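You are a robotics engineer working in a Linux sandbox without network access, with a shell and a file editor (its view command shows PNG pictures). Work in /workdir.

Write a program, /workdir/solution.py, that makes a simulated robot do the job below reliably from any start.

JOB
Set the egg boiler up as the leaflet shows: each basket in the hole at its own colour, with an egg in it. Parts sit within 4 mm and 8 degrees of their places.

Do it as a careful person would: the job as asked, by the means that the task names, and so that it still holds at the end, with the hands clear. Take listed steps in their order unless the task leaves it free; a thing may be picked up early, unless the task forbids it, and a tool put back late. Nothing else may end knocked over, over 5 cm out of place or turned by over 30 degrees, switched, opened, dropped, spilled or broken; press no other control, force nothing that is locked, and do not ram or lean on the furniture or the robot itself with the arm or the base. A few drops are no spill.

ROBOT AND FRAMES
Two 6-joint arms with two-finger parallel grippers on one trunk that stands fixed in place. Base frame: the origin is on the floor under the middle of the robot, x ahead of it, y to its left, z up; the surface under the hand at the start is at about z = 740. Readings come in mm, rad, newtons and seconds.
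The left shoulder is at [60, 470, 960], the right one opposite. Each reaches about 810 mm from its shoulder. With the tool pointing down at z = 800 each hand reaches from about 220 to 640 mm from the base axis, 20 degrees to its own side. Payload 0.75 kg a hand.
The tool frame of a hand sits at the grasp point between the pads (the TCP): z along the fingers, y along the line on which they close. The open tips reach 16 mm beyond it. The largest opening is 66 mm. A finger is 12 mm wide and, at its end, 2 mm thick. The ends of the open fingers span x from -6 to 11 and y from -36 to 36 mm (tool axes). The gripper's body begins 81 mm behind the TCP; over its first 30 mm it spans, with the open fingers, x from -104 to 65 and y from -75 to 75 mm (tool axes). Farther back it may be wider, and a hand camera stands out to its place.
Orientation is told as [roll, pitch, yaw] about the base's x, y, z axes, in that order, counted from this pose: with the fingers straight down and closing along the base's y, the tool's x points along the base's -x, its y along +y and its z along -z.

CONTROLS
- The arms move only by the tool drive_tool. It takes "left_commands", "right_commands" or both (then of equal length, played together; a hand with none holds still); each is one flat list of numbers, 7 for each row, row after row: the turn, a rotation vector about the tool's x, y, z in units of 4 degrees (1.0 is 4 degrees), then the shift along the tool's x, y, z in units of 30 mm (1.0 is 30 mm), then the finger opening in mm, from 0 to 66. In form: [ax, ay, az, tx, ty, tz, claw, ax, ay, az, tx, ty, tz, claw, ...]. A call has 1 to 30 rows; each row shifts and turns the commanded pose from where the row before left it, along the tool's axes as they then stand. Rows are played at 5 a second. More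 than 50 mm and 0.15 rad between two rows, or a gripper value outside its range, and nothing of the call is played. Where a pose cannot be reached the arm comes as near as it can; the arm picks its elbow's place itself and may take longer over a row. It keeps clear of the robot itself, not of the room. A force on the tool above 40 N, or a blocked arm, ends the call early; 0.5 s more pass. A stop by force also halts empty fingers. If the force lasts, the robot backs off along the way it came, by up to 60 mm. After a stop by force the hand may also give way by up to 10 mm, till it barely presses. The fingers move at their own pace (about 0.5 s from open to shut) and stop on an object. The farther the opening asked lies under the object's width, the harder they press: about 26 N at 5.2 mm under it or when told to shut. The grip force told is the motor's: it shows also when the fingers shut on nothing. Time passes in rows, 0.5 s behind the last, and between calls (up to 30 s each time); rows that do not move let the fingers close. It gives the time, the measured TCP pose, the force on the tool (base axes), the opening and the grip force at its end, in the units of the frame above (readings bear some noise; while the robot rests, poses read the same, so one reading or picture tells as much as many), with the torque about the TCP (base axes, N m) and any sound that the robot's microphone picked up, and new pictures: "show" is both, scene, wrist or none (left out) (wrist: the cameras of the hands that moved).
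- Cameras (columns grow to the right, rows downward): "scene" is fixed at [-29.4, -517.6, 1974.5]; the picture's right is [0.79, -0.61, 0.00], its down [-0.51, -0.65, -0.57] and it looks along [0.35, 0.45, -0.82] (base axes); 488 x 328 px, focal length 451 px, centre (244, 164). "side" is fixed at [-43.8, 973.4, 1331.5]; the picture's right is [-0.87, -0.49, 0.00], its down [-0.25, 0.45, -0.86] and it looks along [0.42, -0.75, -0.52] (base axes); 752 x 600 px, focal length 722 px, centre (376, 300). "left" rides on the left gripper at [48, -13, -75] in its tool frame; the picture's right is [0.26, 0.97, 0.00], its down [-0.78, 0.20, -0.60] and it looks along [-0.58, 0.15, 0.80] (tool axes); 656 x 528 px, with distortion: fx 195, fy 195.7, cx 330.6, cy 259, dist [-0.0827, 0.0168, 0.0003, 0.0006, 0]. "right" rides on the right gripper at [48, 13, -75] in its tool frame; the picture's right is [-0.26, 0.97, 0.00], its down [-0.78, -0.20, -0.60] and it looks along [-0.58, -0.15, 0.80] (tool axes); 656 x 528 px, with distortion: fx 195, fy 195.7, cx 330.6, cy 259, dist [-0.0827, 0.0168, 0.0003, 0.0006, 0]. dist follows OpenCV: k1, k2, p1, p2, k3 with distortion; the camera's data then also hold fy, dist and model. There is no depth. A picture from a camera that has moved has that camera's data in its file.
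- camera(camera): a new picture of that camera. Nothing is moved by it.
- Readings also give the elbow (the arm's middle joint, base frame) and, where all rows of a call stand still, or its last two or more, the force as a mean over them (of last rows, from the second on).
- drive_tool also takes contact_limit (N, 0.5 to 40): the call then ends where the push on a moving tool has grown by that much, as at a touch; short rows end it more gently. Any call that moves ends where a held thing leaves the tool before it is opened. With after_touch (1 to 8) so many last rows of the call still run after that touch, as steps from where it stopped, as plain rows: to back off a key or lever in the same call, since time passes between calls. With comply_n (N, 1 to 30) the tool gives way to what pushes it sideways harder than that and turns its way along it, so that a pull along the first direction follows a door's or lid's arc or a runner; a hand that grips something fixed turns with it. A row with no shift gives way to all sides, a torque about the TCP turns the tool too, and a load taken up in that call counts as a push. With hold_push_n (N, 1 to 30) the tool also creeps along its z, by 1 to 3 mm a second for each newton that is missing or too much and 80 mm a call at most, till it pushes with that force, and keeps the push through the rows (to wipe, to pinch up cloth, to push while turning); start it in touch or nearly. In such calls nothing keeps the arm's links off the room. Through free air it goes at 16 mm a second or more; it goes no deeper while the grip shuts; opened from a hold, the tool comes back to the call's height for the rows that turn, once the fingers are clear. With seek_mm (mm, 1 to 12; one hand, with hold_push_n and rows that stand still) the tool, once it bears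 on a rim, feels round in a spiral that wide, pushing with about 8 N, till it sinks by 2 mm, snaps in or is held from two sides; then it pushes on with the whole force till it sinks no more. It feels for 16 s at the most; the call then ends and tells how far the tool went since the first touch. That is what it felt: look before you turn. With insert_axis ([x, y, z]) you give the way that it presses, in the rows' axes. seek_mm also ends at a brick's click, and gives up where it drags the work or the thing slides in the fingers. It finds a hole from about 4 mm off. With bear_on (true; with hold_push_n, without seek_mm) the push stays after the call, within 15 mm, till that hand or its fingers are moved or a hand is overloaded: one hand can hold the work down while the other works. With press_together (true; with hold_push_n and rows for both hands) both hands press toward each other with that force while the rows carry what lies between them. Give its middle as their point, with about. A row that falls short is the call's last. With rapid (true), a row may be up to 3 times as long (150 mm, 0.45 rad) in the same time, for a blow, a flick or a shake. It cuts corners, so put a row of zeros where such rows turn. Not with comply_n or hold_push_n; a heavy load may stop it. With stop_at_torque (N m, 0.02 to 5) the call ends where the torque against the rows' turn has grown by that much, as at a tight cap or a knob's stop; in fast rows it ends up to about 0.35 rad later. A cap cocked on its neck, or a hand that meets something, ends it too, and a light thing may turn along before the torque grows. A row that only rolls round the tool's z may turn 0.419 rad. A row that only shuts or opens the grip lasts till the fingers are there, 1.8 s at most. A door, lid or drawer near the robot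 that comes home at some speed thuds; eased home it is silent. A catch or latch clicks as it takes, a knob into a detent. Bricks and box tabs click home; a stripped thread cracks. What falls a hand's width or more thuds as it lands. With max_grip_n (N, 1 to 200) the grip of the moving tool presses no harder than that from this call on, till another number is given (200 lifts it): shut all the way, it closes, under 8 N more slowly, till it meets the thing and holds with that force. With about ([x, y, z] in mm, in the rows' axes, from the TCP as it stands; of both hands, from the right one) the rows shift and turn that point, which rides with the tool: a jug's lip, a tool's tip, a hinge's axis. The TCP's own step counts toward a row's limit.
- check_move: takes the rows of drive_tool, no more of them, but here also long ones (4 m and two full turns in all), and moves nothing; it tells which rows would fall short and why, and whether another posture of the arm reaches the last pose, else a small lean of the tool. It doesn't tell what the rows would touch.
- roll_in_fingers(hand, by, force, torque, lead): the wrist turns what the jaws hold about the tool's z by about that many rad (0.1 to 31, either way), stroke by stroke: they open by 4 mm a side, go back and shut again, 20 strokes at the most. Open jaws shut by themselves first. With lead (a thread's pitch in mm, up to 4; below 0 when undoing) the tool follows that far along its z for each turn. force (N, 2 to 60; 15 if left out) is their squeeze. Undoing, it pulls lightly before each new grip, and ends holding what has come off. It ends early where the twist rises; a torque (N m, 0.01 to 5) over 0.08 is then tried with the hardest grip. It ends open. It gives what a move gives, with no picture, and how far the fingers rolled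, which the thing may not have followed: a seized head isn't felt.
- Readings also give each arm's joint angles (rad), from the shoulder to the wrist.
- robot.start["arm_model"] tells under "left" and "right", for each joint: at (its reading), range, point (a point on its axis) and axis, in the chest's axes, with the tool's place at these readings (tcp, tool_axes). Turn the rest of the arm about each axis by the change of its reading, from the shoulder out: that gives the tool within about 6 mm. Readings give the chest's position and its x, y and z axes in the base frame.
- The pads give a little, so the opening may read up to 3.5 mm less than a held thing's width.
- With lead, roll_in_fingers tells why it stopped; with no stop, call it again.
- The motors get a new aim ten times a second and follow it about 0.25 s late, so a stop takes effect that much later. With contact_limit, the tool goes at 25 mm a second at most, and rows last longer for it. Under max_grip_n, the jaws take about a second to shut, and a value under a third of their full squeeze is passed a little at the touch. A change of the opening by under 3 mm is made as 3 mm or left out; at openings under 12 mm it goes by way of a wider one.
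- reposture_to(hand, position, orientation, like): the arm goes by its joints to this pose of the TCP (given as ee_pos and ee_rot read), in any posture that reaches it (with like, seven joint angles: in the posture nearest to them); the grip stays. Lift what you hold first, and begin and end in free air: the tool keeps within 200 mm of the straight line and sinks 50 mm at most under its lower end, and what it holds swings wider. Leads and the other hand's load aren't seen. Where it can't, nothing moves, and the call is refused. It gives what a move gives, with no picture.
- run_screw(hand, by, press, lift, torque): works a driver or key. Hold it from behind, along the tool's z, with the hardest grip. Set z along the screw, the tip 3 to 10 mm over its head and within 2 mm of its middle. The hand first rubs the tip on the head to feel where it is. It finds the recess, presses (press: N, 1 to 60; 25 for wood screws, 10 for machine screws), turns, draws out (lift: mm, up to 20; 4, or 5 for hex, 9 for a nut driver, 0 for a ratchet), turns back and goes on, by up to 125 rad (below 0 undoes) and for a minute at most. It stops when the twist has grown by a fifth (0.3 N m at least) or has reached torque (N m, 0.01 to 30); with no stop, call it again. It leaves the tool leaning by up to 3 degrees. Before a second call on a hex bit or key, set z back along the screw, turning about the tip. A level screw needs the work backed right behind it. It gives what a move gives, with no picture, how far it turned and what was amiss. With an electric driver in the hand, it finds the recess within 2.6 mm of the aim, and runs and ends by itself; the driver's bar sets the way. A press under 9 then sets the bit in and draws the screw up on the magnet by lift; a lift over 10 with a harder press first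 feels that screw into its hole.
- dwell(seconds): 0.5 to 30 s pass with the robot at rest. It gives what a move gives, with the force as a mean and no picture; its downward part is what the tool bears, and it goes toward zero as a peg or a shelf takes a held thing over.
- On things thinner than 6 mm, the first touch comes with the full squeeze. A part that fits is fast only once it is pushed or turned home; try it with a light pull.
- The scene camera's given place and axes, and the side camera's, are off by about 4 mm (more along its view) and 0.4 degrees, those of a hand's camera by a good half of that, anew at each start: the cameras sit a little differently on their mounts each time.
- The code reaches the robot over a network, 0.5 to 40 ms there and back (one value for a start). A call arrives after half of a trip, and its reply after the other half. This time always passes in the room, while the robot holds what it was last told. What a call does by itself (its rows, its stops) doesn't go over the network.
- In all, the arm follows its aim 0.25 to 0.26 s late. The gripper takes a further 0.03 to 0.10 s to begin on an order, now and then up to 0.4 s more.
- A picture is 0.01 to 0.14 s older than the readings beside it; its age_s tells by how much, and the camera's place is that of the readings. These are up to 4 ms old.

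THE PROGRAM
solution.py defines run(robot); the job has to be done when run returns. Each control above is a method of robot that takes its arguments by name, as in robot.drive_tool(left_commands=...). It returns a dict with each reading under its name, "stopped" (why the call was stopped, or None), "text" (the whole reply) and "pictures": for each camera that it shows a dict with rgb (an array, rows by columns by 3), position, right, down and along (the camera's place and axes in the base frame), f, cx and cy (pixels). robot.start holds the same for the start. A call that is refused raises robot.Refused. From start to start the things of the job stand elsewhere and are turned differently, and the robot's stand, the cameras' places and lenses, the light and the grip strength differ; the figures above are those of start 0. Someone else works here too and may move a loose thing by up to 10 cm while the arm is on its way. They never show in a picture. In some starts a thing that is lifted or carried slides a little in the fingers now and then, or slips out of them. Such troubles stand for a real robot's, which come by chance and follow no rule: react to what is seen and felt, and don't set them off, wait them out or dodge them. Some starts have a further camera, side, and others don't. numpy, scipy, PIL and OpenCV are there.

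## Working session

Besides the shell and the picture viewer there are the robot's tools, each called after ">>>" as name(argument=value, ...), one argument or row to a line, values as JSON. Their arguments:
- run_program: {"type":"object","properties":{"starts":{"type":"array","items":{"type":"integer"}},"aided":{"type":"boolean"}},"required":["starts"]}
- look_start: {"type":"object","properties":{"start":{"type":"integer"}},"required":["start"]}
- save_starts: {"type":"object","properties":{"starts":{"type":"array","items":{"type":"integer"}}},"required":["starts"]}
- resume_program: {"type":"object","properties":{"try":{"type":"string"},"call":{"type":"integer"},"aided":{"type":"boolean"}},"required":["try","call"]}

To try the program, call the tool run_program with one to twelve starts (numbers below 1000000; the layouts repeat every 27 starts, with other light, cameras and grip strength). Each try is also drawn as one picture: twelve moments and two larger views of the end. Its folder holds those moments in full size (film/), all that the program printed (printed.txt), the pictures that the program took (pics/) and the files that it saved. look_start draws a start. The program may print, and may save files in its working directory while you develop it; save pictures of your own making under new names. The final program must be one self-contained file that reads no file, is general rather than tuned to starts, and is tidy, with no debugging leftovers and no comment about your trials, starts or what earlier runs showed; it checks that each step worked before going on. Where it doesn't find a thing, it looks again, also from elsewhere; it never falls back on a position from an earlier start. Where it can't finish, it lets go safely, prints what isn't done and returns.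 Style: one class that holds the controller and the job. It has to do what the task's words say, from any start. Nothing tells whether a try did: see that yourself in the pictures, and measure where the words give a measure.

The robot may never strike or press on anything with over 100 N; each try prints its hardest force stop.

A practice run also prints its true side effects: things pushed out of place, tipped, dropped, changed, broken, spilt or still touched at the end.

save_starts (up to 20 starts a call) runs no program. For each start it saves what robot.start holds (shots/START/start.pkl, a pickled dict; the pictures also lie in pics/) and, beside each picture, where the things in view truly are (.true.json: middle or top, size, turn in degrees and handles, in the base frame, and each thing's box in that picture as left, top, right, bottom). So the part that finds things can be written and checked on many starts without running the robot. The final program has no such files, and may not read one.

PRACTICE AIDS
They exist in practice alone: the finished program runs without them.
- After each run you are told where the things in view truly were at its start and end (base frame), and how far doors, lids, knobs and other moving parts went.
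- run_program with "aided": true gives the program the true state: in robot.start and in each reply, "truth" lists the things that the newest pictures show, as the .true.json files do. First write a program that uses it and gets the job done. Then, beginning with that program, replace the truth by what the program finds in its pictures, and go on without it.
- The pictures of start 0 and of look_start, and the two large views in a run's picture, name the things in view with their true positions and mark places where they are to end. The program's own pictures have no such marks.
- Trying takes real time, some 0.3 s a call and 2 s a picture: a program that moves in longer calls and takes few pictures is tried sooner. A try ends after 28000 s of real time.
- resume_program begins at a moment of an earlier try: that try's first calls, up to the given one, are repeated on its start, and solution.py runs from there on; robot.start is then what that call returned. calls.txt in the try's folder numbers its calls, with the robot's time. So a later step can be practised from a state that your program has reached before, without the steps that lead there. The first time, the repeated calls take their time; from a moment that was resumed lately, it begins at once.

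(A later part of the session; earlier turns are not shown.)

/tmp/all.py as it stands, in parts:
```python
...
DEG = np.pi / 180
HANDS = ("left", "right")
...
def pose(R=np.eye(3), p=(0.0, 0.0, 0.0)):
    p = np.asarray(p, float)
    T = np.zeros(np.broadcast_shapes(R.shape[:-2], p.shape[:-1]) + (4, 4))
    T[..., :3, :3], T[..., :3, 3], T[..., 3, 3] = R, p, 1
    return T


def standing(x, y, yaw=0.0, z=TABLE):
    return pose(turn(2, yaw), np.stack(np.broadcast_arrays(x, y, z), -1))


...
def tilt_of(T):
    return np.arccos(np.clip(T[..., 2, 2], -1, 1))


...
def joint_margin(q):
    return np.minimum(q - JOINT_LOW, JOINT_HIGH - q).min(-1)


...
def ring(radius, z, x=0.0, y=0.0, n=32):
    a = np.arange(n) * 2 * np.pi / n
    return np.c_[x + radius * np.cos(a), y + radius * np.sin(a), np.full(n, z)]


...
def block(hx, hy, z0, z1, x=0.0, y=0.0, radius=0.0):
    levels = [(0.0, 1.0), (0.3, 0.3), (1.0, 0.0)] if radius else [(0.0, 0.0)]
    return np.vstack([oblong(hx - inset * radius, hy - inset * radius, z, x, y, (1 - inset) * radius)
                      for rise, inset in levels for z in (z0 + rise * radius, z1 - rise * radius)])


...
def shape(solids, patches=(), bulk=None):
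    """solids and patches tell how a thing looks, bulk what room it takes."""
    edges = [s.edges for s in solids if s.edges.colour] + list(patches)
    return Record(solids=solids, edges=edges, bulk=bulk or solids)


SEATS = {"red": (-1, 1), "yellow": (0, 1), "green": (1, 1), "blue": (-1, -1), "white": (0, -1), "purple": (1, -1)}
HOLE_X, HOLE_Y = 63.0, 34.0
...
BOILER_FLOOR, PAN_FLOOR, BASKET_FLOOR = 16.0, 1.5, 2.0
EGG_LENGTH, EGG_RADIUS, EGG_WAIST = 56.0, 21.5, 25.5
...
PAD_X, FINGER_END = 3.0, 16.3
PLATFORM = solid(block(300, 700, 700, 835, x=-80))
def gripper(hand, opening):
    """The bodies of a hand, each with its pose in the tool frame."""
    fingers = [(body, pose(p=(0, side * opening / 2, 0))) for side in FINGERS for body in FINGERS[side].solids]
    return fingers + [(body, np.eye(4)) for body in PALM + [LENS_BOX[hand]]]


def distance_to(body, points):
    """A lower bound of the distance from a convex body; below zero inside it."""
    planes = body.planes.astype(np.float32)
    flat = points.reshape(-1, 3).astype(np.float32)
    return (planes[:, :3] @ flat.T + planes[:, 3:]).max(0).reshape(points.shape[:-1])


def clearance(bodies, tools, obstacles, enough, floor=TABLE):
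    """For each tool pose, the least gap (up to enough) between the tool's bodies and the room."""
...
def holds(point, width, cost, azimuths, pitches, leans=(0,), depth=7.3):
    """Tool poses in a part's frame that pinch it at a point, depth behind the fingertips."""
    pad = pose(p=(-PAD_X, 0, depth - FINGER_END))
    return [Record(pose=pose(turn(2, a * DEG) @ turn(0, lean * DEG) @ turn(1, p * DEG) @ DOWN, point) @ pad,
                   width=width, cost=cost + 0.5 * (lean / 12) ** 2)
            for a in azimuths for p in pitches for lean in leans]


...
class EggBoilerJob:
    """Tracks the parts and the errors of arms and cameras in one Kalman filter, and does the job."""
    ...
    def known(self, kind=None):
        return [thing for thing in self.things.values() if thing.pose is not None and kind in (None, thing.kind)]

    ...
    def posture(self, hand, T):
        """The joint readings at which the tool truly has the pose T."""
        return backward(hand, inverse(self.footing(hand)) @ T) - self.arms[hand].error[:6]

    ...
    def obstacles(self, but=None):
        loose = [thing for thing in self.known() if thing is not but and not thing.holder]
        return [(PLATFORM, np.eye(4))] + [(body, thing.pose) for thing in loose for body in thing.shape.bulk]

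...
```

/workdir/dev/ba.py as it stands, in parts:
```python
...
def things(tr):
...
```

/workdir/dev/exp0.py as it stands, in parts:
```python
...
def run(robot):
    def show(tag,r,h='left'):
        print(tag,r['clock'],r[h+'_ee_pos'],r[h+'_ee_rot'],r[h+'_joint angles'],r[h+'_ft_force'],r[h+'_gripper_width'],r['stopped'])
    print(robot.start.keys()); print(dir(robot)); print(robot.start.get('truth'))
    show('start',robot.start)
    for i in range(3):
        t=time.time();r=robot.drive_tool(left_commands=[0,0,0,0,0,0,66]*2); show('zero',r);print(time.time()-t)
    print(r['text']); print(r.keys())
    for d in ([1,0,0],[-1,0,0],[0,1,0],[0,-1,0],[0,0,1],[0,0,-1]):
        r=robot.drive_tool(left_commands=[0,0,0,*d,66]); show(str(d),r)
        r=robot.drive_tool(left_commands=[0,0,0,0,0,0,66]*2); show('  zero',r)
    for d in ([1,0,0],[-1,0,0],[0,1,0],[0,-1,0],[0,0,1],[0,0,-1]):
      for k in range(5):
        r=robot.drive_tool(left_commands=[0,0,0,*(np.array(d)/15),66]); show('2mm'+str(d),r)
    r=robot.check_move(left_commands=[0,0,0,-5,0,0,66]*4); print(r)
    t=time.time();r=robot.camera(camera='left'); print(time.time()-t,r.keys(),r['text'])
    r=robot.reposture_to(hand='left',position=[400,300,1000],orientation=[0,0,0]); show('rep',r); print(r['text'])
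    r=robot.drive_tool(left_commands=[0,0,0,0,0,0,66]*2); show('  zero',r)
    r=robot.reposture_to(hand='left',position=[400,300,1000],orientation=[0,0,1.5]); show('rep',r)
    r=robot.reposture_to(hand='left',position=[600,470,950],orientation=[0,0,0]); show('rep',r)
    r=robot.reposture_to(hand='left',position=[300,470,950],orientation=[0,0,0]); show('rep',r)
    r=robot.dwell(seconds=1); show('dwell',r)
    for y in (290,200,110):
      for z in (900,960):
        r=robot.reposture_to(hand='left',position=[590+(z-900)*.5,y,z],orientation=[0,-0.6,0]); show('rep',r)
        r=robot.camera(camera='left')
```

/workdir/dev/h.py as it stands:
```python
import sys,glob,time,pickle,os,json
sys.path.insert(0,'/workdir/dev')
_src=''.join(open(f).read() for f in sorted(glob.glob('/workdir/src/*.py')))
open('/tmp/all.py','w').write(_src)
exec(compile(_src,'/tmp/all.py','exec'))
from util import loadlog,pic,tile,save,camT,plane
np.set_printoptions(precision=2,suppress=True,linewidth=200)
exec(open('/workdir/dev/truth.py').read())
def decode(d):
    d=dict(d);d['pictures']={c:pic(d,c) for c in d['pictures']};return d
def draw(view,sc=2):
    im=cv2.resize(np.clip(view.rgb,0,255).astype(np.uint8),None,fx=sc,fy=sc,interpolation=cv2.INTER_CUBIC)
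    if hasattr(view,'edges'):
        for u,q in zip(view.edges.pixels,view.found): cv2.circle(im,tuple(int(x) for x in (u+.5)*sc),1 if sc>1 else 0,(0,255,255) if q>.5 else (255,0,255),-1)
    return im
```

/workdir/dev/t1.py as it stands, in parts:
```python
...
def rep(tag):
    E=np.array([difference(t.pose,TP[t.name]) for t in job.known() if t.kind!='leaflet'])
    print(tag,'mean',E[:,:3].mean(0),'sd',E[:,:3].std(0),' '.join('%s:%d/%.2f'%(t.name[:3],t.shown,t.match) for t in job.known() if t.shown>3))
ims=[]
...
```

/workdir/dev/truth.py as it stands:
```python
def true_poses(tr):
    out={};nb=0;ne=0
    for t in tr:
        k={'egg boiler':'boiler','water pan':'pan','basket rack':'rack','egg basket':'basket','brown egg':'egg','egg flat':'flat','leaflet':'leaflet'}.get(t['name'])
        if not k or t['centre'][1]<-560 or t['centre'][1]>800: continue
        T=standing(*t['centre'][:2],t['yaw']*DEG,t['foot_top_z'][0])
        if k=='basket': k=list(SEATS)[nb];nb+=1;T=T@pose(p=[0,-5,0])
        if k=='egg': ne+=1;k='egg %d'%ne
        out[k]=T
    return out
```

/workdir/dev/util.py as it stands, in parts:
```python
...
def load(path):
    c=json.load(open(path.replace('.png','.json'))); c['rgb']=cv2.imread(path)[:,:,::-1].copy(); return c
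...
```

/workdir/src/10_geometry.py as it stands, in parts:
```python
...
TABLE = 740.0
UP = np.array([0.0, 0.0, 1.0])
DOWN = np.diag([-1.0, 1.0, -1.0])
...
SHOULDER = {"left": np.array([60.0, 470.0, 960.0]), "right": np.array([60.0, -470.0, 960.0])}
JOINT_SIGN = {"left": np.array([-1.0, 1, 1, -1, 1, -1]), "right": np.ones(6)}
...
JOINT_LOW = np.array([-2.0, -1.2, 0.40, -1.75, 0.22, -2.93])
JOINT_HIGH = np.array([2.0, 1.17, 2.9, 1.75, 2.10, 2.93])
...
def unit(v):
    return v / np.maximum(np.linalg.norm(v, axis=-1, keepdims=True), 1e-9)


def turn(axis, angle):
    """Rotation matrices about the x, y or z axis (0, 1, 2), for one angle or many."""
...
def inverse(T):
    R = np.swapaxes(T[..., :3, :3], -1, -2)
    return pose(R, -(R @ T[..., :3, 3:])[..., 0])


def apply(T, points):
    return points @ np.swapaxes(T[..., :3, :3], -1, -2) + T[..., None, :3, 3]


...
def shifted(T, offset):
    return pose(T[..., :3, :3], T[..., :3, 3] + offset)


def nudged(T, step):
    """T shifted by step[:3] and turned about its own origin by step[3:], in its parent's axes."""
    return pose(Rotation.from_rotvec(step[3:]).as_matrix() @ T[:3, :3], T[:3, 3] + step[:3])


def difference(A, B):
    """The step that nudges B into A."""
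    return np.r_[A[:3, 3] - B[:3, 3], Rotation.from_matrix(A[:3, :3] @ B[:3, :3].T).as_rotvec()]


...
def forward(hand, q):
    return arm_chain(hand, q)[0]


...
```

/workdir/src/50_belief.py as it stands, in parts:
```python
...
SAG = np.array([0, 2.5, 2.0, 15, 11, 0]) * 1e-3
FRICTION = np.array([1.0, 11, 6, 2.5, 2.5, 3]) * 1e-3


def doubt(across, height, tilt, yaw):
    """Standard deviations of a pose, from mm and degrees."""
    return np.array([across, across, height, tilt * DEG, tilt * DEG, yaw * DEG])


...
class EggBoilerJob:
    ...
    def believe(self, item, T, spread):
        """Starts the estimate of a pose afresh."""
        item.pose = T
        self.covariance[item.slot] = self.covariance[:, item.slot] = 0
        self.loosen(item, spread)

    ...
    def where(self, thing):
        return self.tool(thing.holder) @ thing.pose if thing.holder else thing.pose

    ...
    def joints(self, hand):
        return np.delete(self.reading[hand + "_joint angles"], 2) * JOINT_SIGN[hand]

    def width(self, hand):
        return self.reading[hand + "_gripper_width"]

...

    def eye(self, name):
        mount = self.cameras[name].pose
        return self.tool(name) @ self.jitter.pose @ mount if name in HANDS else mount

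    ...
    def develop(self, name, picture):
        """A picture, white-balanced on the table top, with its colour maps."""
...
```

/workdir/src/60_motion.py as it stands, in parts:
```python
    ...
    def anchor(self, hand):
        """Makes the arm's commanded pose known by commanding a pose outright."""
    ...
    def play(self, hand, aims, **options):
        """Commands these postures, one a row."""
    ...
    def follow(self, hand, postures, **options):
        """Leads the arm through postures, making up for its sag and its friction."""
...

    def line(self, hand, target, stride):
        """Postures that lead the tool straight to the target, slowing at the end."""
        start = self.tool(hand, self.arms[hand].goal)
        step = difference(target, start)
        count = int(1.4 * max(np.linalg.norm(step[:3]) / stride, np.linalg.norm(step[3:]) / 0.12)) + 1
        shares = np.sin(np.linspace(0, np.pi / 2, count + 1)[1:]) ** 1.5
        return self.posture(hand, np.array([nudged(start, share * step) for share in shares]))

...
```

```bash
cd /workdir && cat > dev/t3.py <<'EOF'
from h import *
P=list(range(-60, 61, 5));Ls=list(range(-25,26,5))
G=holds((0, 0, EGG_WAIST), 43, 0, (0,), P, Ls, depth=5.5);GP=np.array([g.pose for g in G])
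for k in (4,9):
    job=EggBoilerJob(Record(start=pickle.load(open('/workdir/shots/%d/start.pkl'%k,'rb'))))
    tr=json.load(open('/workdir/shots/%d/pics/000_scene.true.json'%k))['things'];B=true_poses(tr)['boiler'];T=job.things
    T['boiler'].pose=B;T['pan'].pose=B@pose(p=(0,0,16));T['rack'].pose=B@pose(p=(0,0,17.5))
    for c,(i,j) in SEATS.items(): T[c].pose=T['rack'].pose@standing(63*i,34*j,0 if j>0 else np.pi,0)
    for c in ('green','purple'):
     for hand in HANDS:
      for drop in (2,6,10):
        tools=(T[c].pose@standing(0,0,np.arange(48)*7.5*DEG,2+drop))[:,None]@GP
        ok=(joint_margin(job.posture(hand,tools))>0)&(np.pi-tilt_of(tools)<60*DEG)
        g=np.full(ok.shape,-20.);g[ok]=clearance(gripper(hand,48),tools[ok],job.obstacles(),12)
        g=g.reshape(48,len(P),len(Ls))
        print(k,c,hand,drop,'best gap by lean',g.max((0,1)).round(1),end=' ')
        i,j,l=np.unravel_index(g.argmax(),g.shape);print('yaw',i*7.5,'p',P[j],'l',Ls[l],end=' ')
        tool=tools[i,j*len(Ls)+l]
        print({t.name:round(float(x),1) for t in job.known() if (x:=clearance(gripper(hand,48),tool[None],[(b,t.pose) for b in t.shape.bulk],12)[0])<5})
EOF
cd dev && python3 t3.py
```

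```text
4 green left 2 best gap by lean [-4.  -3.3 -4.  -4.  -3.  -4.2 -3.7 -4.1 -4.  -3.1 -4. ] yaw 300.0 p -20 l -5 {'boiler': 0.7, 'pan': -3.0, 'rack': 4.8, 'yellow': -2.1, 'green': 0.0}
4 green left 6 best gap by lean [-2.7 -4.  -4.  -4.  -3.4 -4.1 -4.  -4.1 -3.6 -4.  -2.7] yaw 180.0 p 5 l 25 {'boiler': -1.6, 'rack': 2.0, 'green': -2.7}
4 green left 10 best gap by lean [-3.7 -3.8 -3.3 -4.1 -2.1 -3.  -2.8 -4.  -3.6 -3.6 -2.9] yaw 112.5 p 15 l -5 {'pan': -1.3, 'rack': 1.4, 'yellow': -2.1, 'green': -1.1}
4 green right 2 best gap by lean [-20. -20. -20. -20. -20. -20. -20. -20. -20. -20. -20.] yaw 0.0 p -60 l -25 {'boiler': -10.5, 'pan': -15.3, 'rack': -5.7, 'red': -8.3, 'yellow': -5.3, 'green': -5.2}
4 green right 6 best gap by lean [-20. -20. -20. -20. -20. -20. -20. -20. -20. -20. -20.] yaw 0.0 p -60 l -25 {'boiler': -10.5, 'pan': -15.2, 'rack': -7.1, 'red': -5.2, 'yellow': -5.8, 'green': -3.7}
4 green right 10 best gap by lean [-20. -20. -20. -20. -20. -20. -20. -20. -20. -20. -20.] yaw 0.0 p -60 l -25 {'boiler': -10.5, 'pan': -12.1, 'rack': -6.5, 'red': -21.5, 'yellow': -6.4, 'green': -2.4}
4 purple left 2 best gap by lean [-4.  -4.  -4.  -4.2 -4.1 -4.1 -2.6 -3.4 -4.  -4.  -4. ] yaw 127.5 p -35 l 5 {'rack': -1.9, 'green': -2.6, 'white': -1.2, 'purple': -0.5}
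4 purple left 6 best gap by lean [-4.  -3.9 -4.  -4.  -4.  -4.  -2.1 -3.1 -4.  -4.  -4. ] yaw 127.5 p -35 l 5 {'rack': -2.1, 'green': 0.5, 'white': -1.2, 'purple': 3.4}
4 purple left 10 best gap by lean [-3.3 -4.  -3.2 -4.  -4.  -3.2 -2.4 -2.7 -3.9 -4.  -2.8] yaw 127.5 p -35 l 5 {'rack': -2.4, 'green': 2.8, 'white': -1.3}
4 purple right 2 best gap by lean [-4.  -4.  -4.  -4.1 -4.1 -4.1 -4.4 -4.1 -4.  -4.  -4. ] yaw 232.5 p -35 l -25 {'boiler': -2.9, 'pan': -4.0, 'rack': -3.8, 'blue': 1.6, 'white': -15.3, 'purple': -8.3}
4 purple right 6 best gap by lean [-4.  -4.  -4.4 -4.1 -4.  -4.  -4.1 -4.2 -4.1 -4.  -4. ] yaw 15.0 p 30 l -20 {'boiler': -3.0, 'pan': 3.9, 'rack': 2.4, 'blue': -1.7, 'white': -4.0, 'purple': -2.1}
4 purple right 10 best gap by lean [-3.2 -4.  -4.4 -4.  -4.  -4.  -4.  -4.2 -4.  -4.  -4. ] yaw 15.0 p 30 l -25 {'boiler': -3.2, 'rack': 4.9, 'blue': 0.9, 'white': -0.1, 'purple': -1.5}
9 green left 2 best gap by lean [-4.  -4.  -4.  -3.4 -2.6 -4.1 -4.1 -4.  -3.9 -4.  -4. ] yaw 52.5 p -35 l -5 {'rack': -1.9, 'yellow': -1.2, 'green': -0.5, 'white': -1.7, 'purple': -2.6}
9 green left 6 best gap by lean [-3.9 -3.5 -4.  -3.4 -2.2 -1.6 -2.  -2.9 -4.  -3.9 -4. ] yaw 37.5 p -30 l 0 {'pan': 3.9, 'rack': 4.1, 'yellow': -1.6, 'green': 3.7, 'purple': -0.4}
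9 green left 10 best gap by lean [-2.8 -3.5 -3.2 -2.8 -2.1 -1.4 -1.5 -2.7 -3.2 -4.  -3.3] yaw 45.0 p -35 l 0 {'rack': 2.1, 'yellow': 1.3, 'white': -1.4, 'purple': -1.0}
9 green right 2 best gap by lean [-4.  -4.  -4.1 -4.  -4.1 -4.1 -4.1 -4.1 -4.1 -4.  -4.1] yaw 165.0 p -35 l -20 {'boiler': 1.0, 'pan': -6.8, 'rack': -1.4, 'green': -4.0, 'purple': -3.7}
9 green right 6 best gap by lean [-3.7 -4.  -4.1 -4.1 -4.1 -4.1 -4.1 -4.1 -4.1 -4.2 -3.9] yaw 277.5 p 25 l -25 {'boiler': -3.7, 'pan': 4.5, 'rack': 1.1, 'green': -3.7}
9 green right 10 best gap by lean [-3.6 -3.3 -4.1 -4.1 -4.1 -4.1 -4.  -4.  -4.  -4.  -3.6] yaw 315.0 p 55 l -20 {'boiler': -3.3, 'pan': 0.9, 'green': 1.4}
9 purple left 2 best gap by lean [-4.  -3.4 -4.  -4.1 -4.1 -4.1 -4.1 -4.  -4.  -3.8 -4. ] yaw 0.0 p 10 l -20 {'boiler': -2.9, 'pan': 3.8, 'rack': -0.4, 'purple': -3.4}
9 purple left 6 best gap by lean [-2.7 -3.7 -4.  -4.  -4.  -4.  -4.  -4.1 -4.  -3.5 -3.1] yaw 270.0 p 0 l -25 {'rack': 1.0, 'blue': 2.0, 'white': -2.7, 'purple': -2.4}
9 purple left 10 best gap by lean [-2.9 -3.6 -3.7 -4.  -4.  -4.  -4.  -4.  -4.  -3.8 -1.7] yaw 97.5 p -10 l 25 {'rack': -1.7, 'blue': 3.8, 'white': -1.5, 'purple': 0.2}
9 purple right 2 best gap by lean [-4.  -2.9 -3.9 -2.8 -3.8 -4.1 -4.1 -3.8 -3.6 -2.9 -4. ] yaw 60.0 p 15 l -10 {'boiler': -2.6, 'pan': -2.8, 'rack': 3.5, 'white': 2.6, 'purple': -1.5}
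9 purple right 6 best gap by lean [-2.4 -3.4 -3.4 -3.2 -3.2 -4.  -4.  -4.  -3.5 -3.3 -2.4] yaw 0.0 p 0 l -25 {'boiler': -1.6, 'rack': 2.4, 'purple': -2.4}
9 purple right 10 best gap by lean [-3.  -3.2 -3.4 -4.1 -2.  -3.  -3.2 -4.  -3.6 -3.2 -2.9] yaw 285.0 p -20 l -5 {'pan': -2.0, 'white': -1.2}
```

```bash
cd /workdir
cat > src/25_grasps.py <<'EOF'
# ------------------------------------------------------------------ grasps

def holds(point, width, cost, azimuths, pitches, leans=(0,), depth=7.3):
    """Tool poses in a part's frame that pinch it at a point, depth behind the fingertips."""
    pad = pose(p=(-PAD_X, 0, depth - FINGER_END))
    return [Record(pose=pose(turn(2, a * DEG) @ turn(0, lean * DEG) @ turn(1, p * DEG) @ DOWN, point) @ pad,
                   width=width, cost=cost + 0.5 * (lean / 12) ** 2)
            for a in azimuths for p in pitches for lean in leans]


GRASPS = {
    "pan": [grasp for side in (-1, 1) for grasp in holds((0, side * 72, 64), 2, 0, (0, 180), range(-45, 46, 15))],
    "rack": holds((0, 0, 81), 12, 0, (0, 180), range(-45, 46, 15)) + holds((0, 0, 81), 36, 1, (90, 270), range(-45, 46, 15)),
    "basket": holds((0, 29, 89), 12, 0, (0, 180), range(-60, 61, 10)) + holds((0, 29, 89), 22, 0.2, (90, 270), range(-60, 61, 10)),
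    "egg": holds((0, 0, EGG_WAIST + 1), 43, 0, (0,), range(-60, 61, 10), (-5, 0, 5), depth=5.5),
}
SQUEEZE = {"pan": 200, "rack": 200, "basket": 200, "egg": 10}
SPINS = standing(0, 0, np.arange(48) * 7.5 * DEG, 0)


EOF
cat > src/70_plan.py <<'EOF'

    # -------------------------------------------------------------- planning

    def obstacles(self, but=None):
        loose = [thing for thing in self.known() if thing is not but and not thing.holder]
        return [(PLATFORM, np.eye(4))] + [(body, thing.pose) for thing in loose for body in thing.shape.bulk]

    def bodies(self, hand):
        """The hand and what it holds."""
        load = self.arms[hand].load
        if load:
            return gripper(hand, self.width(hand)) + [(body, load.pose) for body in load.shape.bulk]
        return gripper(hand, self.arms[hand].opening)

    @staticmethod
    def station(base, poses, gap=7.0):
        """A place for a part: the poses that it may have there, in the frame of the thing base if there is one."""
        return Record(base=base, poses=poses, gap=gap, onward=np.inf)

    @staticmethod
    def poses_at(station):
        return station.base.pose @ station.poses if station.base else station.poses

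    def costs(self, hand, thing, station, grasps):
        """How awkward each grasp is (columns) for each pose at a station (rows)."""
        tools = self.poses_at(station)[:, None] @ np.array([grasp.pose for grasp in grasps])
        lean = np.pi - tilt_of(tools)
        margin = joint_margin(self.posture(hand, tools))
        cost = np.where((margin > 0) & (lean < 63 * DEG),
                        lean ** 2 + np.exp(-np.abs(margin) / 0.12) + np.maximum(tools[..., 2, 0] - 0.2, 0), np.inf)
        widths = np.array([grasp.width for grasp in grasps])
        for width in set(widths):
            for rise in (0, 20, 45):
                chosen = np.isfinite(cost) & (widths == width)
                gap = clearance(gripper(hand, width + 2 * station.gap), shifted(tools[chosen], rise * UP),
                                self.obstacles(thing), 12)
                cost[chosen] += np.where(gap > -3.5, np.exp(-gap / 3) * (2 if rise else 4), np.inf)
        return cost + [grasp.cost for grasp in grasps]

    def free_spots(self, thing, count=6):
        """Well spread places on the table where a part can be set down to be gripped anew."""
        grid = np.stack(np.meshgrid(np.arange(290, 600, 10), np.arange(-300, 560, 10), TABLE + 10), -1).reshape(-1, 3)
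        room = np.min([distance_to(body, apply(inverse(T), grid)) for body, T in self.obstacles(thing)], 0)
        room -= max(np.linalg.norm(body.corners[:, :2], axis=1).max() for body in thing.shape.bulk)
        stretch = np.max([np.linalg.norm((grid - SHOULDER[hand])[:, :2], axis=1) for hand in HANDS], 0)
        merit = np.where(room > 10, np.minimum(room, 60) - 0.2 * np.maximum(stretch, 590), -np.inf)
        spots = []
        while len(spots) < count and np.isfinite(merit.max()):
            spots.append(grid[merit.argmax()])
            merit[np.linalg.norm(grid - spots[-1], axis=1) < 120] = -np.inf
        return [self.station(None, standing(x, y) @ SPINS[::2], 5.0) for x, y, _ in spots]

    def route(self, thing, goal):
        """The cheapest way to the goal, by free spots if need be: first hand, first grasp, and the stations."""
        grasps = GRASPS[thing.kind]
        source = self.station(thing, SPINS if thing.kind == "egg" else SPINS[:1])
        picks = np.array([self.costs(hand, thing, source, grasps) for hand in HANDS])

        def survey(stations):
            return [[self.costs(hand, thing, station, grasps).min(0) for hand in HANDS] for station in stations]

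        stations, table = [goal], np.array(survey([goal]))
        if not (picks.min(1) + table[0]).min() < picks.min() + table.min() + REGRIP_COST:
            spots = self.free_spots(thing)
            stations, table = stations + spots, np.array([*table, *survey(spots)])
        legs = (table[:, None] + table).min((2, 3)) + REGRIP_COST
        onward = np.where(np.arange(len(stations)) == 0, 0, np.inf)
        for _ in range(3):
            onward = np.minimum(onward, (legs + onward).min(1))
        for station, cost in zip(stations, onward):
            station.onward = cost
        total = picks + (table + onward[:, None, None]).min(0)[:, None]
        h, i, j = np.unravel_index(total.argmin(), total.shape)
        return Record(cost=total.min(), hand=HANDS[h], grasp=source.poses[i] @ grasps[j].pose, width=grasps[j].width,
                      gap=source.gap, stations=stations)

    def destination(self, hand, stations):
        """The best station, and pose there, for the part as it sits in the hand."""
        thing = self.arms[hand].load
        grasp = Record(pose=inverse(thing.pose), width=self.width(hand), cost=0)
        options = [(cost + station.onward, station, T) for station in stations
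                   for cost, T in zip(self.costs(hand, thing, station, [grasp])[:, 0], station.poses)]
        return min(options, key=lambda option: option[0])

    def corridor(self, hand, T):
        """Offsets from the tool pose T that lead up into free air with the most room."""
        bodies, obstacles = self.bodies(hand), self.obstacles()
        sideways = np.vstack([np.zeros(3), ring(1.5, 0, n=8), ring(3, 0, n=8)])
        offsets = [np.zeros(3)]
        while offsets[-1][2] < 140:
            options = offsets[-1] + 12 * UP + sideways
            gaps = clearance(bodies, shifted(T, options), obstacles, 14)
            best = (np.minimum(gaps, 6) - 0.25 * np.linalg.norm(sideways, axis=1)).argmax()
            offsets.append(options[best])
            if gaps[best] >= 14 and offsets[-1][2] > 40:
                break
        return np.array(offsets)

    def passage(self, hand, goal):
        """Postures that take the arm to the goal posture clear of everything."""
        start = self.arms[hand].goal
        bodies, obstacles = self.bodies(hand), self.obstacles()
        ends = self.tool(hand, np.array([start, goal]))
        inward = unit((SHOULDER[hand] - ends[:, :3, 3]) * [1, 1, 0])
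        at_ends = clearance(bodies, ends, obstacles, 25) - 1
        best = None
        for rise, pull in sorted(((rise, pull) for rise in range(0, 260, 20) for pull in (0, 70, 140)), key=sum):
            lifts = np.maximum(ends[:, 2, 3].min() + rise - ends[:, 2, 3], 0)
            vias = [self.near_posture(hand, shifted(T, lift * UP + pull * way), q)
                    for T, lift, way, q in zip(ends, lifts, inward, (start, goal))]
            path = paced(hand, [start, *vias, goal], 32)
            tools = self.tool(hand, path)
            away = np.linalg.norm(tools[:, None, :2, 3] - ends[:, :2, 3], axis=2)
            spare = (clearance(bodies, tools, obstacles, 25) - np.minimum((at_ends + 0.2 * away).min(1), 25)).min()
            if best is None or spare > best[0]:
                best = spare, path
            if spare >= 0:
                break
        return best[1]
EOF
cat >> src/10_geometry.py <<'EOF'
def paced(hand, postures, stride):
    """Postures along a polyline, one a row, at most stride apart, that start and end gently."""
    postures = np.array(postures)
    fine = np.concatenate([np.linspace(a, b, 12) for a, b in zip(postures, postures[1:])])
    tools = forward(hand, fine)
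    moves = inverse(tools[:-1]) @ tools[1:]
    effort = np.max([np.linalg.norm(moves[:, :3, 3], axis=1), 230 * Rotation.from_matrix(moves[:, :3, :3]).magnitude(),
                     200 * np.abs(np.diff(fine, axis=0)).max(1)], 0)
    done = np.r_[0, np.cumsum(effort + 1e-9)]
    count = int(done[-1] / stride + min(2.0, done[-1] / 4)) + 1
    speeds = np.minimum(np.minimum(np.arange(1, count + 1), np.arange(count, 0, -1)), 3)
    marks = done[-1] * np.cumsum(speeds) / speeds.sum()
    return np.stack([np.interp(marks, done, angles) for angles in fine.T], -1)


EOF
python3 - <<'EOF'
p='/workdir/src/50_belief.py';s=open(p).read()
s=s.replace('''    def eye(self, name):''','''    def near_posture(self, hand, T, like):
        """A posture within the joints' range for the tool pose T; at the end of its reach the tool leans."""
        for _ in range(30):
            q = self.posture(hand, T)
            if q[2] > JOINT_LOW[2]:
                break
            T = nudged(T, np.r_[0, 0, 0, 0.01 * unit(np.cross(T[:3, 2], T[:3, 3] - SHOULDER[hand]))])
        q[5] = like[5] + (q[5] - like[5] + np.pi) % (2 * np.pi) - np.pi
        return np.clip(q, JOINT_LOW - 0.04, JOINT_HIGH + 0.04)

    def eye(self, name):''')
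s=s.replace("FRICTION = np.array([1.0, 11, 6, 2.5, 2.5, 3]) * 1e-3\n","FRICTION = np.array([1.0, 11, 6, 2.5, 2.5, 3]) * 1e-3\nREGRIP_COST = 2.5\nPARKED = np.array([0.0, -0.45, 1.75, 0.0, 1.6, 0.0])\n")
open(p,'w').write(s)
p='/workdir/src/60_motion.py';s=open(p).read()
i=s.index('    def line(');s=s[:i]+'''    def glide(self, hand, tools, stride=12):
        """Leads the tool through poses that lie close together."""
        postures = [self.arms[hand].goal]
        for T in tools:
            postures.append(self.near_posture(hand, T, postures[-1]))
        self.follow(hand, paced(hand, postures, stride))

    def travel(self, hand, goal):
        """Takes an arm to a posture through free air, the other arm being parked first."""
        for other in HANDS:
            if other != hand:
                self.park(other)
        self.follow(hand, self.passage(hand, goal))

    def park(self, hand):
        if not np.allclose(self.arms[hand].goal, PARKED):
            self.follow(hand, self.passage(hand, PARKED))

    def settle(self, hand, target, across=0.8, height=1.2, tries=6):
        """Trims the command until the tool is at the target. Tells how far off it is."""
        arm = self.arms[hand]
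        for _ in range(tries):
            off = difference(target, self.tool(hand))
            self.note("settle", off[:3], off[3:] / DEG)
            if np.hypot(*off[:2]) < across and abs(off[2]) < height:
                break
            arm.trim = arm.trim + 0.7 * (arm.goal - self.joints(hand))
            self.glide(hand, [target])
        return difference(target, self.tool(hand))

    def grip(self, hand, opening, rows=2, **options):
        arm = self.arms[hand]
        arm.opening = float(opening)
        self.play(hand, [arm.aim] * rows, **options)

    def look(self, name):
        view = self.develop(name, self.robot.camera(camera=name)["pictures"][name])
        self.track(view)
        self.note_view(view)
        return view
'''
open(p,'w').write(s)
EOF
cat > src/80_job.py <<'EOF'

    # -------------------------------------------------------------- handling

    def pick(self, thing, route):
        hand, arm = route.hand, self.arms[route.hand]
        arm.opening = min(66.0, route.width + 2 * route.gap)

        def target():
            return thing.pose @ route.grasp

        way = self.corridor(hand, target())
        self.note("way", way)
        self.travel(hand, self.near_posture(hand, shifted(target(), way[-1]), self.posture(hand, target())))
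        self.look(hand)
        self.glide(hand, shifted(target(), way[:1:-1]))
        self.settle(hand, shifted(target(), way[2]), 2, 3)
        self.look(hand)
        self.glide(hand, shifted(target(), way[1::-1]), 8)
        self.settle(hand, target())
        self.look(hand)
        self.grip(hand, 0, max_grip_n=SQUEEZE[thing.kind])
        self.note("width", self.width(hand), self.reading[hand + "_grasp_force"])
        self.attach(hand, thing, route)
        self.look(hand)
        here = self.tool(hand, arm.goal)
        self.glide(hand, shifted(here, self.corridor(hand, here)))
        self.loosen_grip(thing)
        self.look(hand)
        self.note("in hand", difference(thing.pose, inverse(route.grasp)) / [1, 1, 1, DEG, DEG, DEG])

    def attach(self, hand, thing, route):
        self.believe(thing, inverse(self.tool(hand)) @ thing.pose, np.zeros(6))
        thing.holder, thing.seat, self.arms[hand].load = hand, None, thing
        self.loosen_grip(thing)

    def loosen_grip(self, thing, share=1.0):
        """Allows for a part's sliding and swivelling between the pads."""
        lever = thing.pose[:3, 3] - (PAD_X, 0, 10)
        G = np.block([[np.eye(3), np.cross(np.eye(3), lever).T], [np.zeros((3, 3)), np.eye(3)]])
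        G = G * share * np.array([1.5, 1, 1.5, 2 * DEG, 3 * DEG, 2 * DEG])
        self.covariance[thing.slot, thing.slot] += G @ G.T

    def place(self, hand, stations):
        arm = self.arms[hand]
        thing = arm.load
        cost, station, seat = self.destination(hand, stations)
        self.note("place", cost, station.base and station.base.name, seat[:3, 3])

        def target():
            return (station.base.pose @ seat if station.base else seat) @ inverse(thing.pose)

        way = self.corridor(hand, target())
        self.note("way", way)
        self.travel(hand, self.near_posture(hand, shifted(target(), way[-1]), self.posture(hand, target())))
        self.loosen_grip(thing)
        self.look(hand)
        self.glide(hand, [shifted(target(), way[-1])])
        self.settle(hand, shifted(target(), way[-1]), 1.5, 4)
        self.loosen_grip(thing, 0.5)
        self.look(hand)
        self.glide(hand, shifted(target(), way[:1:-1]), 8)
        self.loosen_grip(thing, 0.5)
        self.look(hand)
        self.settle(hand, shifted(target(), way[2]), 1, 3)
        self.glide(hand, shifted(target(), way[1::-1]), 5)
        self.settle(hand, target(), 1.5, 1, 3)
        self.loosen_grip(thing, 0.5)
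        self.look(hand)
        T = self.where(thing)
        self.note("release", difference(T, target() @ thing.pose) / [1, 1, 1, DEG, DEG, DEG], self.reading[hand + "_ft_force"])
        self.grip(hand, max(self.width(hand) + 2 * station.gap + 1, 12.5))
        thing.holder, thing.seat, arm.load = None, station.base, None
        self.believe(thing, T, doubt(2, 3, 3, 2))
        here = self.tool(hand, arm.goal)
        self.glide(hand, shifted(here, self.corridor(hand, here)), 8)
        self.look(hand)
        self.note("placed", difference(thing.pose, station.base.pose @ seat if station.base else seat) / [1, 1, 1, DEG, DEG, DEG])
        return station

    # -------------------------------------------------------------- the job

    def seat_for(self, thing, base):
        if thing.kind == "egg":
            return self.station(base, shifted(SPINS, (BASKET_FLOOR + 2) * UP), 2.5)
        if thing.kind == "basket":
            i, j = np.array(SEATS[thing.name]) * np.sign(base.pose[:3, 0] @ self.things["boiler"].pose[:3, 0])
            return self.station(base, standing(HOLE_X * i, HOLE_Y * j, [0 if j > 0 else np.pi], 0), 5.0)
        return self.station(base, standing(0, 0, [0, np.pi], BOILER_FLOOR if thing.kind == "pan" else PAN_FLOOR), 5.0)

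    def fit(self, thing, base):
        for _ in range(4):
            goal = self.seat_for(thing, base)
            route = self.route(thing, goal)
            self.note("route", thing.name, route.hand, route.cost, route.width)
            if not np.isfinite(route.cost):
                return
            self.pick(thing, route)
            if self.place(route.hand, route.stations) is goal:
                return

    def run(self):
        T = self.things
        self.init_truth()
        for hand in HANDS:
            self.anchor(hand)
        for hand in HANDS:
            self.park(hand)
        for name in self.cameras:
            self.look(name)
        self.fit(T["pan"], T["boiler"])
        self.fit(T["rack"], T["pan"])
        for colour in SEATS:
            self.fit(T[colour], T["rack"])
        eggs = sorted(self.known("egg"), key=lambda egg: np.linalg.norm(egg.pose[:3, 3] - SHOULDER["left"]))
        for egg, colour in zip(eggs, SEATS):
            self.fit(egg, T[colour])
        for hand in HANDS:
            self.park(hand)
EOF
cat > dev/debug.py <<'EOF'

    def note(self, *a):
        np.set_printoptions(precision=1, suppress=True, linewidth=220)
        print("[%d %.0f]" % (len(getattr(self.robot, "log", [])), self.reading["clock"]), *[("%.2f" % x if isinstance(x, float) else str(x).replace("\n", "")) for x in a])

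    def note_view(self, view):
        self.note("look", view.name, " ".join("%s:%d/%.2f" % (t.name.replace(" ", "")[:4], t.shown, t.match) for t in self.known() if t.shown > 3))
        if hasattr(self.robot, "log") and hasattr(view, "edges"):
            self.robot.log[-1]["edges"] = (view.edges.pixels.astype(np.float32), view.found.astype(np.float16))
            self.robot.log[-1]["belief"] = {t.name: self.where(t) for t in self.known()}
            self.robot.log[-1]["eye"] = self.eye(view.name)
            self.robot.log[-1]["tools"] = {h: self.tool(h) for h in HANDS}

    def init_truth(self):
        rng = np.random.default_rng(1)
        for n, T in true_poses(self.robot.start["truth"]).items():
            self.believe(self.things[n], T, doubt(3, .3, .3, 3))
        for c in ["scene", "side", "left", "right"]:
            if c in self.cameras:
                self.track(self.develop(c, self.robot.start["pictures"][c]))


class Recorder:
    def __init__(self, robot):
        self.inner, self.start, self.Refused, self.log = robot, robot.start, robot.Refused, []
        self.first = self.pack(robot.start)

    def pack(self, r):
        d = dict(r)
        d["pictures"] = {c: {k: (cv2.imencode(".png", v)[1] if k == "rgb" else v) for k, v in p.items()} for c, p in r.get("pictures", {}).items()}
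        return d

    def __getattr__(self, name):
        def call(**kw):
            entry = dict(call=name, args=kw, goal={h: a.goal for h, a in self.job.arms.items()}, aim={h: a.aim for h, a in self.job.arms.items()})
            self.log.append(entry)
            try:
                r = getattr(self.inner, name)(**kw)
            except self.Refused as e:
                entry["refused"] = str(e)
                raise
            entry["reply"] = self.pack(r)
            for k in r:
                if "sound" in k or "heard" in k: print("SOUND", k, r[k])
            return r
        return call


def run(robot):
    import pickle, traceback
    rec = Recorder(robot)
    rec.job = EggBoilerJob(rec)
    try:
        rec.job.run()
    except Exception:
        print(traceback.format_exc())
    pickle.dump((rec.first, rec.log), open("log.pkl", "wb"))


EOF
cat > build.sh <<'EOF'
#!/bin/sh
cd /workdir; cat src/*.py dev/debug.py dev/truth.py > solution.py
EOF
chmod +x build.sh; ./build.sh
python3 - <<'EOF'
p='/workdir/dev/h.py';s=open(p).read()
s=s.replace("sorted(glob.glob('/workdir/src/*.py')))","sorted(glob.glob('/workdir/src/*.py'))+['/workdir/dev/debug.py'])")
open(p,'w').write(s)
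EOF
cat > dev/fake.py <<'EOF'
from h import *
class Fake:
    Refused=KeyError
    def __init__(s,k):
        s.start=pickle.load(open('/workdir/shots/%d/start.pkl'%k,'rb'))
        trs=[json.load(open(f))['things'] for f in glob.glob('/workdir/shots/%d/pics/*.true.json'%k)]
        s.start['truth']=max(trs,key=lambda t:len(true_poses(t)))
        if 'leaflet' not in true_poses(s.start['truth']): s.start['truth']+=[x for t in trs for x in t if x['name']=='leaflet']
        s.r=dict(s.start);s.pics=0
    def upd(s,n):
        s.r=dict(s.r);s.r['clock']+=n*.2+.5
        for h,a in s.job.arms.items():
            s.r[h+'_joint angles']=np.insert(a.goal*JOINT_SIGN[h],2,0)
            s.r[h+'_gripper_width']=a.opening if a.opening else s.w
        return s.r
    def reposture_to(s,**k): return s.upd(3)
    def drive_tool(s,**k): return s.upd(len(k.get('left_commands',k.get('right_commands')))/7)
class Job(EggBoilerJob):
    def look(s,n): s.robot.pics+=1
    def track(s,v): pass
    def pick(s,t,r): s.robot.w=r.width;super().pick(t,r)
    def note(s,*a):
        if a[0] in SHOW: super().note(*a)
SHOW=sys.argv[2].split(',')
for k in map(int,sys.argv[1].split(',')):
    f=Fake(k);f.job=Job(f);t0=time.time();f.job.run();print(k,'clock',f.r['clock'],'pics',f.pics,'cpu',time.time()-t0,len(f.job.known()))
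EOF
cd dev && python3 fake.py 0 route,place,way | cut -c1-220
```

```text
[0 9] route pan left 1.07 2
[0 9] way [[ 0.  0.  0.] [ 0.  0. 12.] [ 0.  0. 24.] [ 0.  0. 36.] [ 0.  0. 48.]]
[0 18] place 0.92 boiler [ 0.  0. 16.]
[0 18] way [[ 0.  0.  0.] [ 0.  0. 12.] [ 0.  0. 24.] [ 0.  0. 36.] [ 0.  0. 48.] [ 0.  0. 60.] [ 0.  0. 72.]]
[0 30] route rack left 0.35 12
[0 30] way [[ 0.  0.  0.] [ 0.  0. 12.] [ 0.  0. 24.] [ 0.  0. 36.] [ 0.  0. 48.]]
[0 40] place 0.19 pan [0.  0.  1.5]
[0 40] way [[ 0.  0.  0.] [ 0.  0. 12.] [ 0.  0. 24.] [ 0.  0. 36.] [ 0.  0. 48.] [ 0.  0. 60.] [ 0.  0. 72.] [ 0.  0. 84.]]
[0 52] route red left 0.38 12
[0 52] way [[ 0.  0.  0.] [ 0.  0. 12.] [ 0.  0. 24.] [ 0.  0. 36.] [ 0.  0. 48.]]
[0 63] place 0.23 rack [-63.  34.   0.]
[0 63] way [[ 0.  0.  0.] [ 0.  0. 12.] [ 0.  0. 24.] [ 0.  0. 36.] [ 0.  0. 48.] [ 0.  0. 60.] [ 0.  0. 72.]]
[0 78] route yellow left 0.67 12
[0 78] way [[ 0.  0.  0.] [ 0.  0. 12.] [ 0.  0. 24.] [ 0.  0. 36.] [ 0.  0. 48.]]
[0 87] place 0.35 rack [ 0. 34.  0.]
[0 87] way [[  0.   0.   0.] [  0.   0.  12.] [  0.   0.  24.] [  0.   0.  36.] [  3.   0.  48.] [  3.   0.  60.] [  3.   0.  72.] [  3.   0.  84.] [  3.   0.  96.] [  3.   0. 108.]]
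[0 100] route green left 1.13 12
[0 100] way [[ 0.  0.  0.] [ 0.  0. 12.] [ 0.  0. 24.] [ 0.  0. 36.] [ 0.  0. 48.]]
[0 110] place 0.69 rack [63. 34.  0.]
[0 110] way [[ 0.  0.  0.] [ 0.  0. 12.] [ 0.  0. 24.] [ 0.  0. 36.] [ 0.  0. 48.] [ 0.  0. 60.] [ 0.  0. 72.]]
[0 123] route blue left 1.60 12
[0 123] way [[ 0.  0.  0.] [ 0.  0. 12.] [ 0.  0. 24.] [ 0.  0. 36.] [ 0.  0. 48.]]
[0 133] place 0.76 rack [-63. -34.   0.]
[0 133] way [[ 0.  0.  0.] [ 0.  0. 12.] [ 0.  0. 24.] [ 0.  0. 36.] [ 0.  0. 48.] [ 0.  0. 60.] [ 0.  0. 72.]]
[0 146] route white left 0.31 12
[0 146] way [[ 0.  0.  0.] [ 0.  0. 12.] [ 0.  0. 24.] [ 0.  0. 36.] [ 0.  0. 48.]]
[0 156] place 0.16 rack [  0. -34.   0.]
[0 156] way [[  0.   0.   0.] [  0.   0.  12.] [  0.   0.  24.] [  0.   0.  36.] [ -3.   0.  48.] [ -3.   0.  60.] [ -3.   0.  72.] [ -3.   0.  84.] [ -3.   0.  96.] [ -3.   0. 108.]]
[0 168] route purple right 3.25 12
[0 168] way [[ 0.  0.  0.] [ 0.  0. 12.] [ 0.  0. 24.] [ 0.  0. 36.] [ 0.  0. 48.]]
[0 183] place 3.05 None [320.  60. 740.]
[0 183] way [[ 0.  0.  0.] [ 0.  0. 12.] [ 0.  0. 24.] [ 0.  0. 36.] [ 0.  0. 48.]]
[0 192] route purple left 0.35 12
[0 192] way [[ 0.  0.  0.] [ 0.  0. 12.] [ 0.  0. 24.] [ 0.  0. 36.] [ 0.  0. 48.]]
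[0 210] place 0.18 rack [ 63. -34.   0.]
[0 210] way [[ 0.  0.  0.] [ 0.  0. 12.] [ 0.  0. 24.] [ 0.  0. 36.] [ 0.  0. 48.] [ 0.  0. 60.] [ 0.  0. 72.]]
[0 226] route egg 1 right 7.53 43
[0 226] way [[ 0.  0.  0.] [ 0.  0. 12.] [ 0.  0. 24.] [ 0.  0. 36.] [ 0.  0. 48.]]
[0 241] place 6.17 None [310.  60. 740.]
[0 241] way [[ 0.  0.  0.] [ 0.  0. 12.] [ 0.  0. 24.] [ 0.  0. 36.] [ 0.  0. 48.]]
[0 252] route egg 1 left 3.34 43
[0 252] way [[ 0.  0.  0.] [ 0.  0. 12.] [ 0.  0. 24.] [ 0.  0. 36.] [ 0.  0. 48.]]
[0 267] place 3.15 red [0. 0. 4.]
[0 267] way [[  0.    0.    0. ] [  0.    0.   12. ] [ -3.    0.   24. ] [ -4.1   1.1  36. ] [ -4.1   1.1  48. ] [ -4.1   1.1  60. ] [ -4.1   1.1  72. ] [ -4.1   1.1  84. ] [ -4.1   1.1  96. ] [ -4.1   1.1 108. ]]
[0 285] route egg 4 right 6.69 43
[0 285] way [[ 0.  0.  0.] [ 0.  0. 12.] [ 0.  0. 24.] [ 0.  0. 36.] [ 0.  0. 48.]]
[0 301] place 4.58 None [310.  60. 740.]
[0 301] way [[ 0.  0.  0.] [ 0.  0. 12.] [ 0.  0. 24.] [ 0.  0. 36.] [ 0.  0. 48.]]
[0 312] route egg 4 left 1.60 43
[0 312] way [[ 0.  0.  0.] [ 0.  0. 12.] [ 0.  0. 24.] [ 0.  0. 36.] [ 0.  0. 48.]]
[0 328] place 1.41 yellow [0. 0. 4.]
[0 328] way [[  0.    0.    0. ] [  0.    0.   12. ] [ -3.    0.   24. ] [ -1.9  -1.1  36. ] [ -1.9  -1.1  48. ] [ -1.9  -1.1  60. ] [ -3.    0.   72. ] [ -3.    0.   84. ] [ -3.    0.   96. ] [ -3.    0.  108. ]]
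[0 345] route egg 2 right 7.01 43
[0 345] way [[ 0.  0.  0.] [ 0.  0. 12.] [ 0.  0. 24.] [ 0.  0. 36.] [ 0.  0. 48.]]
[0 361] place 6.08 None [310. -60. 740.]
[0 361] way [[ 0.  0.  0.] [ 0.  0. 12.] [ 0.  0. 24.] [ 0.  0. 36.] [ 0.  0. 48.]]
[0 378] route egg 2 left 3.39 43
[0 378] way [[ 0.  0.  0.] [ 0.  0. 12.] [ 0.  0. 24.] [ 0.  0. 36.] [ 0.  0. 48.]]
[0 395] place 3.06 green [0. 0. 4.]
[0 395] way [[  0.    0.    0. ] [  0.    0.   12. ] [ -3.    0.   24. ] [ -4.1   1.1  36. ] [ -4.1   1.1  48. ] [ -4.1   1.1  60. ] [ -4.1   1.1  72. ] [ -4.1   1.1  84. ] [ -4.1   1.1  96. ] [ -4.1   1.1 108. ]]
[0 409] route egg 5 right 7.65 43
[0 409] way [[ 0.  0.  0.] [ 0.  0. 12.] [ 0.  0. 24.] [ 0.  0. 36.] [ 0.  0. 48.]]
[0 424] place 6.17 None [310.  60. 740.]
[0 424] way [[ 0.  0.  0.] [ 0.  0. 12.] [ 0.  0. 24.] [ 0.  0. 36.] [ 0.  0. 48.]]
[0 435] route egg 5 left 3.33 43
[0 435] way [[ 0.  0.  0.] [ 0.  0. 12.] [ 0.  0. 24.] [ 0.  0. 36.] [ 0.  0. 48.]]
[0 451] place 3.14 blue [0. 0. 4.]
[0 451] way [[  0.    0.    0. ] [  0.    0.   12. ] [  3.    0.   24. ] [  4.5   0.   36. ] [  4.5   0.   48. ] [  4.5   0.   60. ] [  4.5   0.   72. ] [  4.5   0.   84. ] [  4.5   0.   96. ] [  4.5   0.  108. ]]
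[0 466] route egg 3 right 4.58 43
[0 466] way [[ 0.  0.  0.] [ 0.  0. 12.] [ 0.  0. 24.] [ 0.  0. 36.] [ 0.  0. 48.]]
[0 480] place 4.41 None [310. -60. 740.]
[0 480] way [[ 0.  0.  0.] [ 0.  0. 12.] [ 0.  0. 24.] [ 0.  0. 36.] [ 0.  0. 48.]]
[0 491] route egg 3 left 1.74 43
[0 491] way [[ 0.  0.  0.] [ 0.  0. 12.] [ 0.  0. 24.] [ 0.  0. 36.] [ 0.  0. 48.]]
[0 508] place 1.43 white [0. 0. 4.]
[0 508] way [[  0.    0.    0. ] [  0.    0.   12. ] [  3.    0.   24. ] [  1.9   1.1  36. ] [  1.9   1.1  48. ] [  1.9   1.1  60. ] [  3.    0.   72. ] [  4.5   0.   84. ] [  4.5   0.   96. ] [  4.5   0.  108. ]]
[0 521] route egg 6 right 8.61 43
[0 521] way [[ 0.  0.  0.] [ 0.  0. 12.] [ 0.  0. 24.] [ 0.  0. 36.] [ 0.  0. 48.]]
[0 536] place 6.98 None [310.  60. 740.]
[0 536] way [[ 0.  0.  0.] [ 0.  0. 12.] [ 0.  0. 24.] [ 0.  0. 36.] [ 0.  0. 48.]]
[0 548] route egg 6 left 3.48 43
[0 548] way [[ 0.  0.  0.] [ 0.  0. 12.] [ 0.  0. 24.] [ 0.  0. 36.] [ 0.  0. 48.]]
[0 564] place 3.30 purple [0. 0. 4.]
[0 564] way [[  0.    0.    0. ] [  0.    0.   12. ] [  3.    0.   24. ] [  4.5   0.   36. ] [  4.5   0.   48. ] [  4.5   0.   60. ] [  4.5   0.   72. ] [  4.5   0.   84. ] [  4.5   0.   96. ] [  4.5   0.  108. ]]
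0 clock 581.3999999999992 pics 214 cpu 33.0467574596405 16
```

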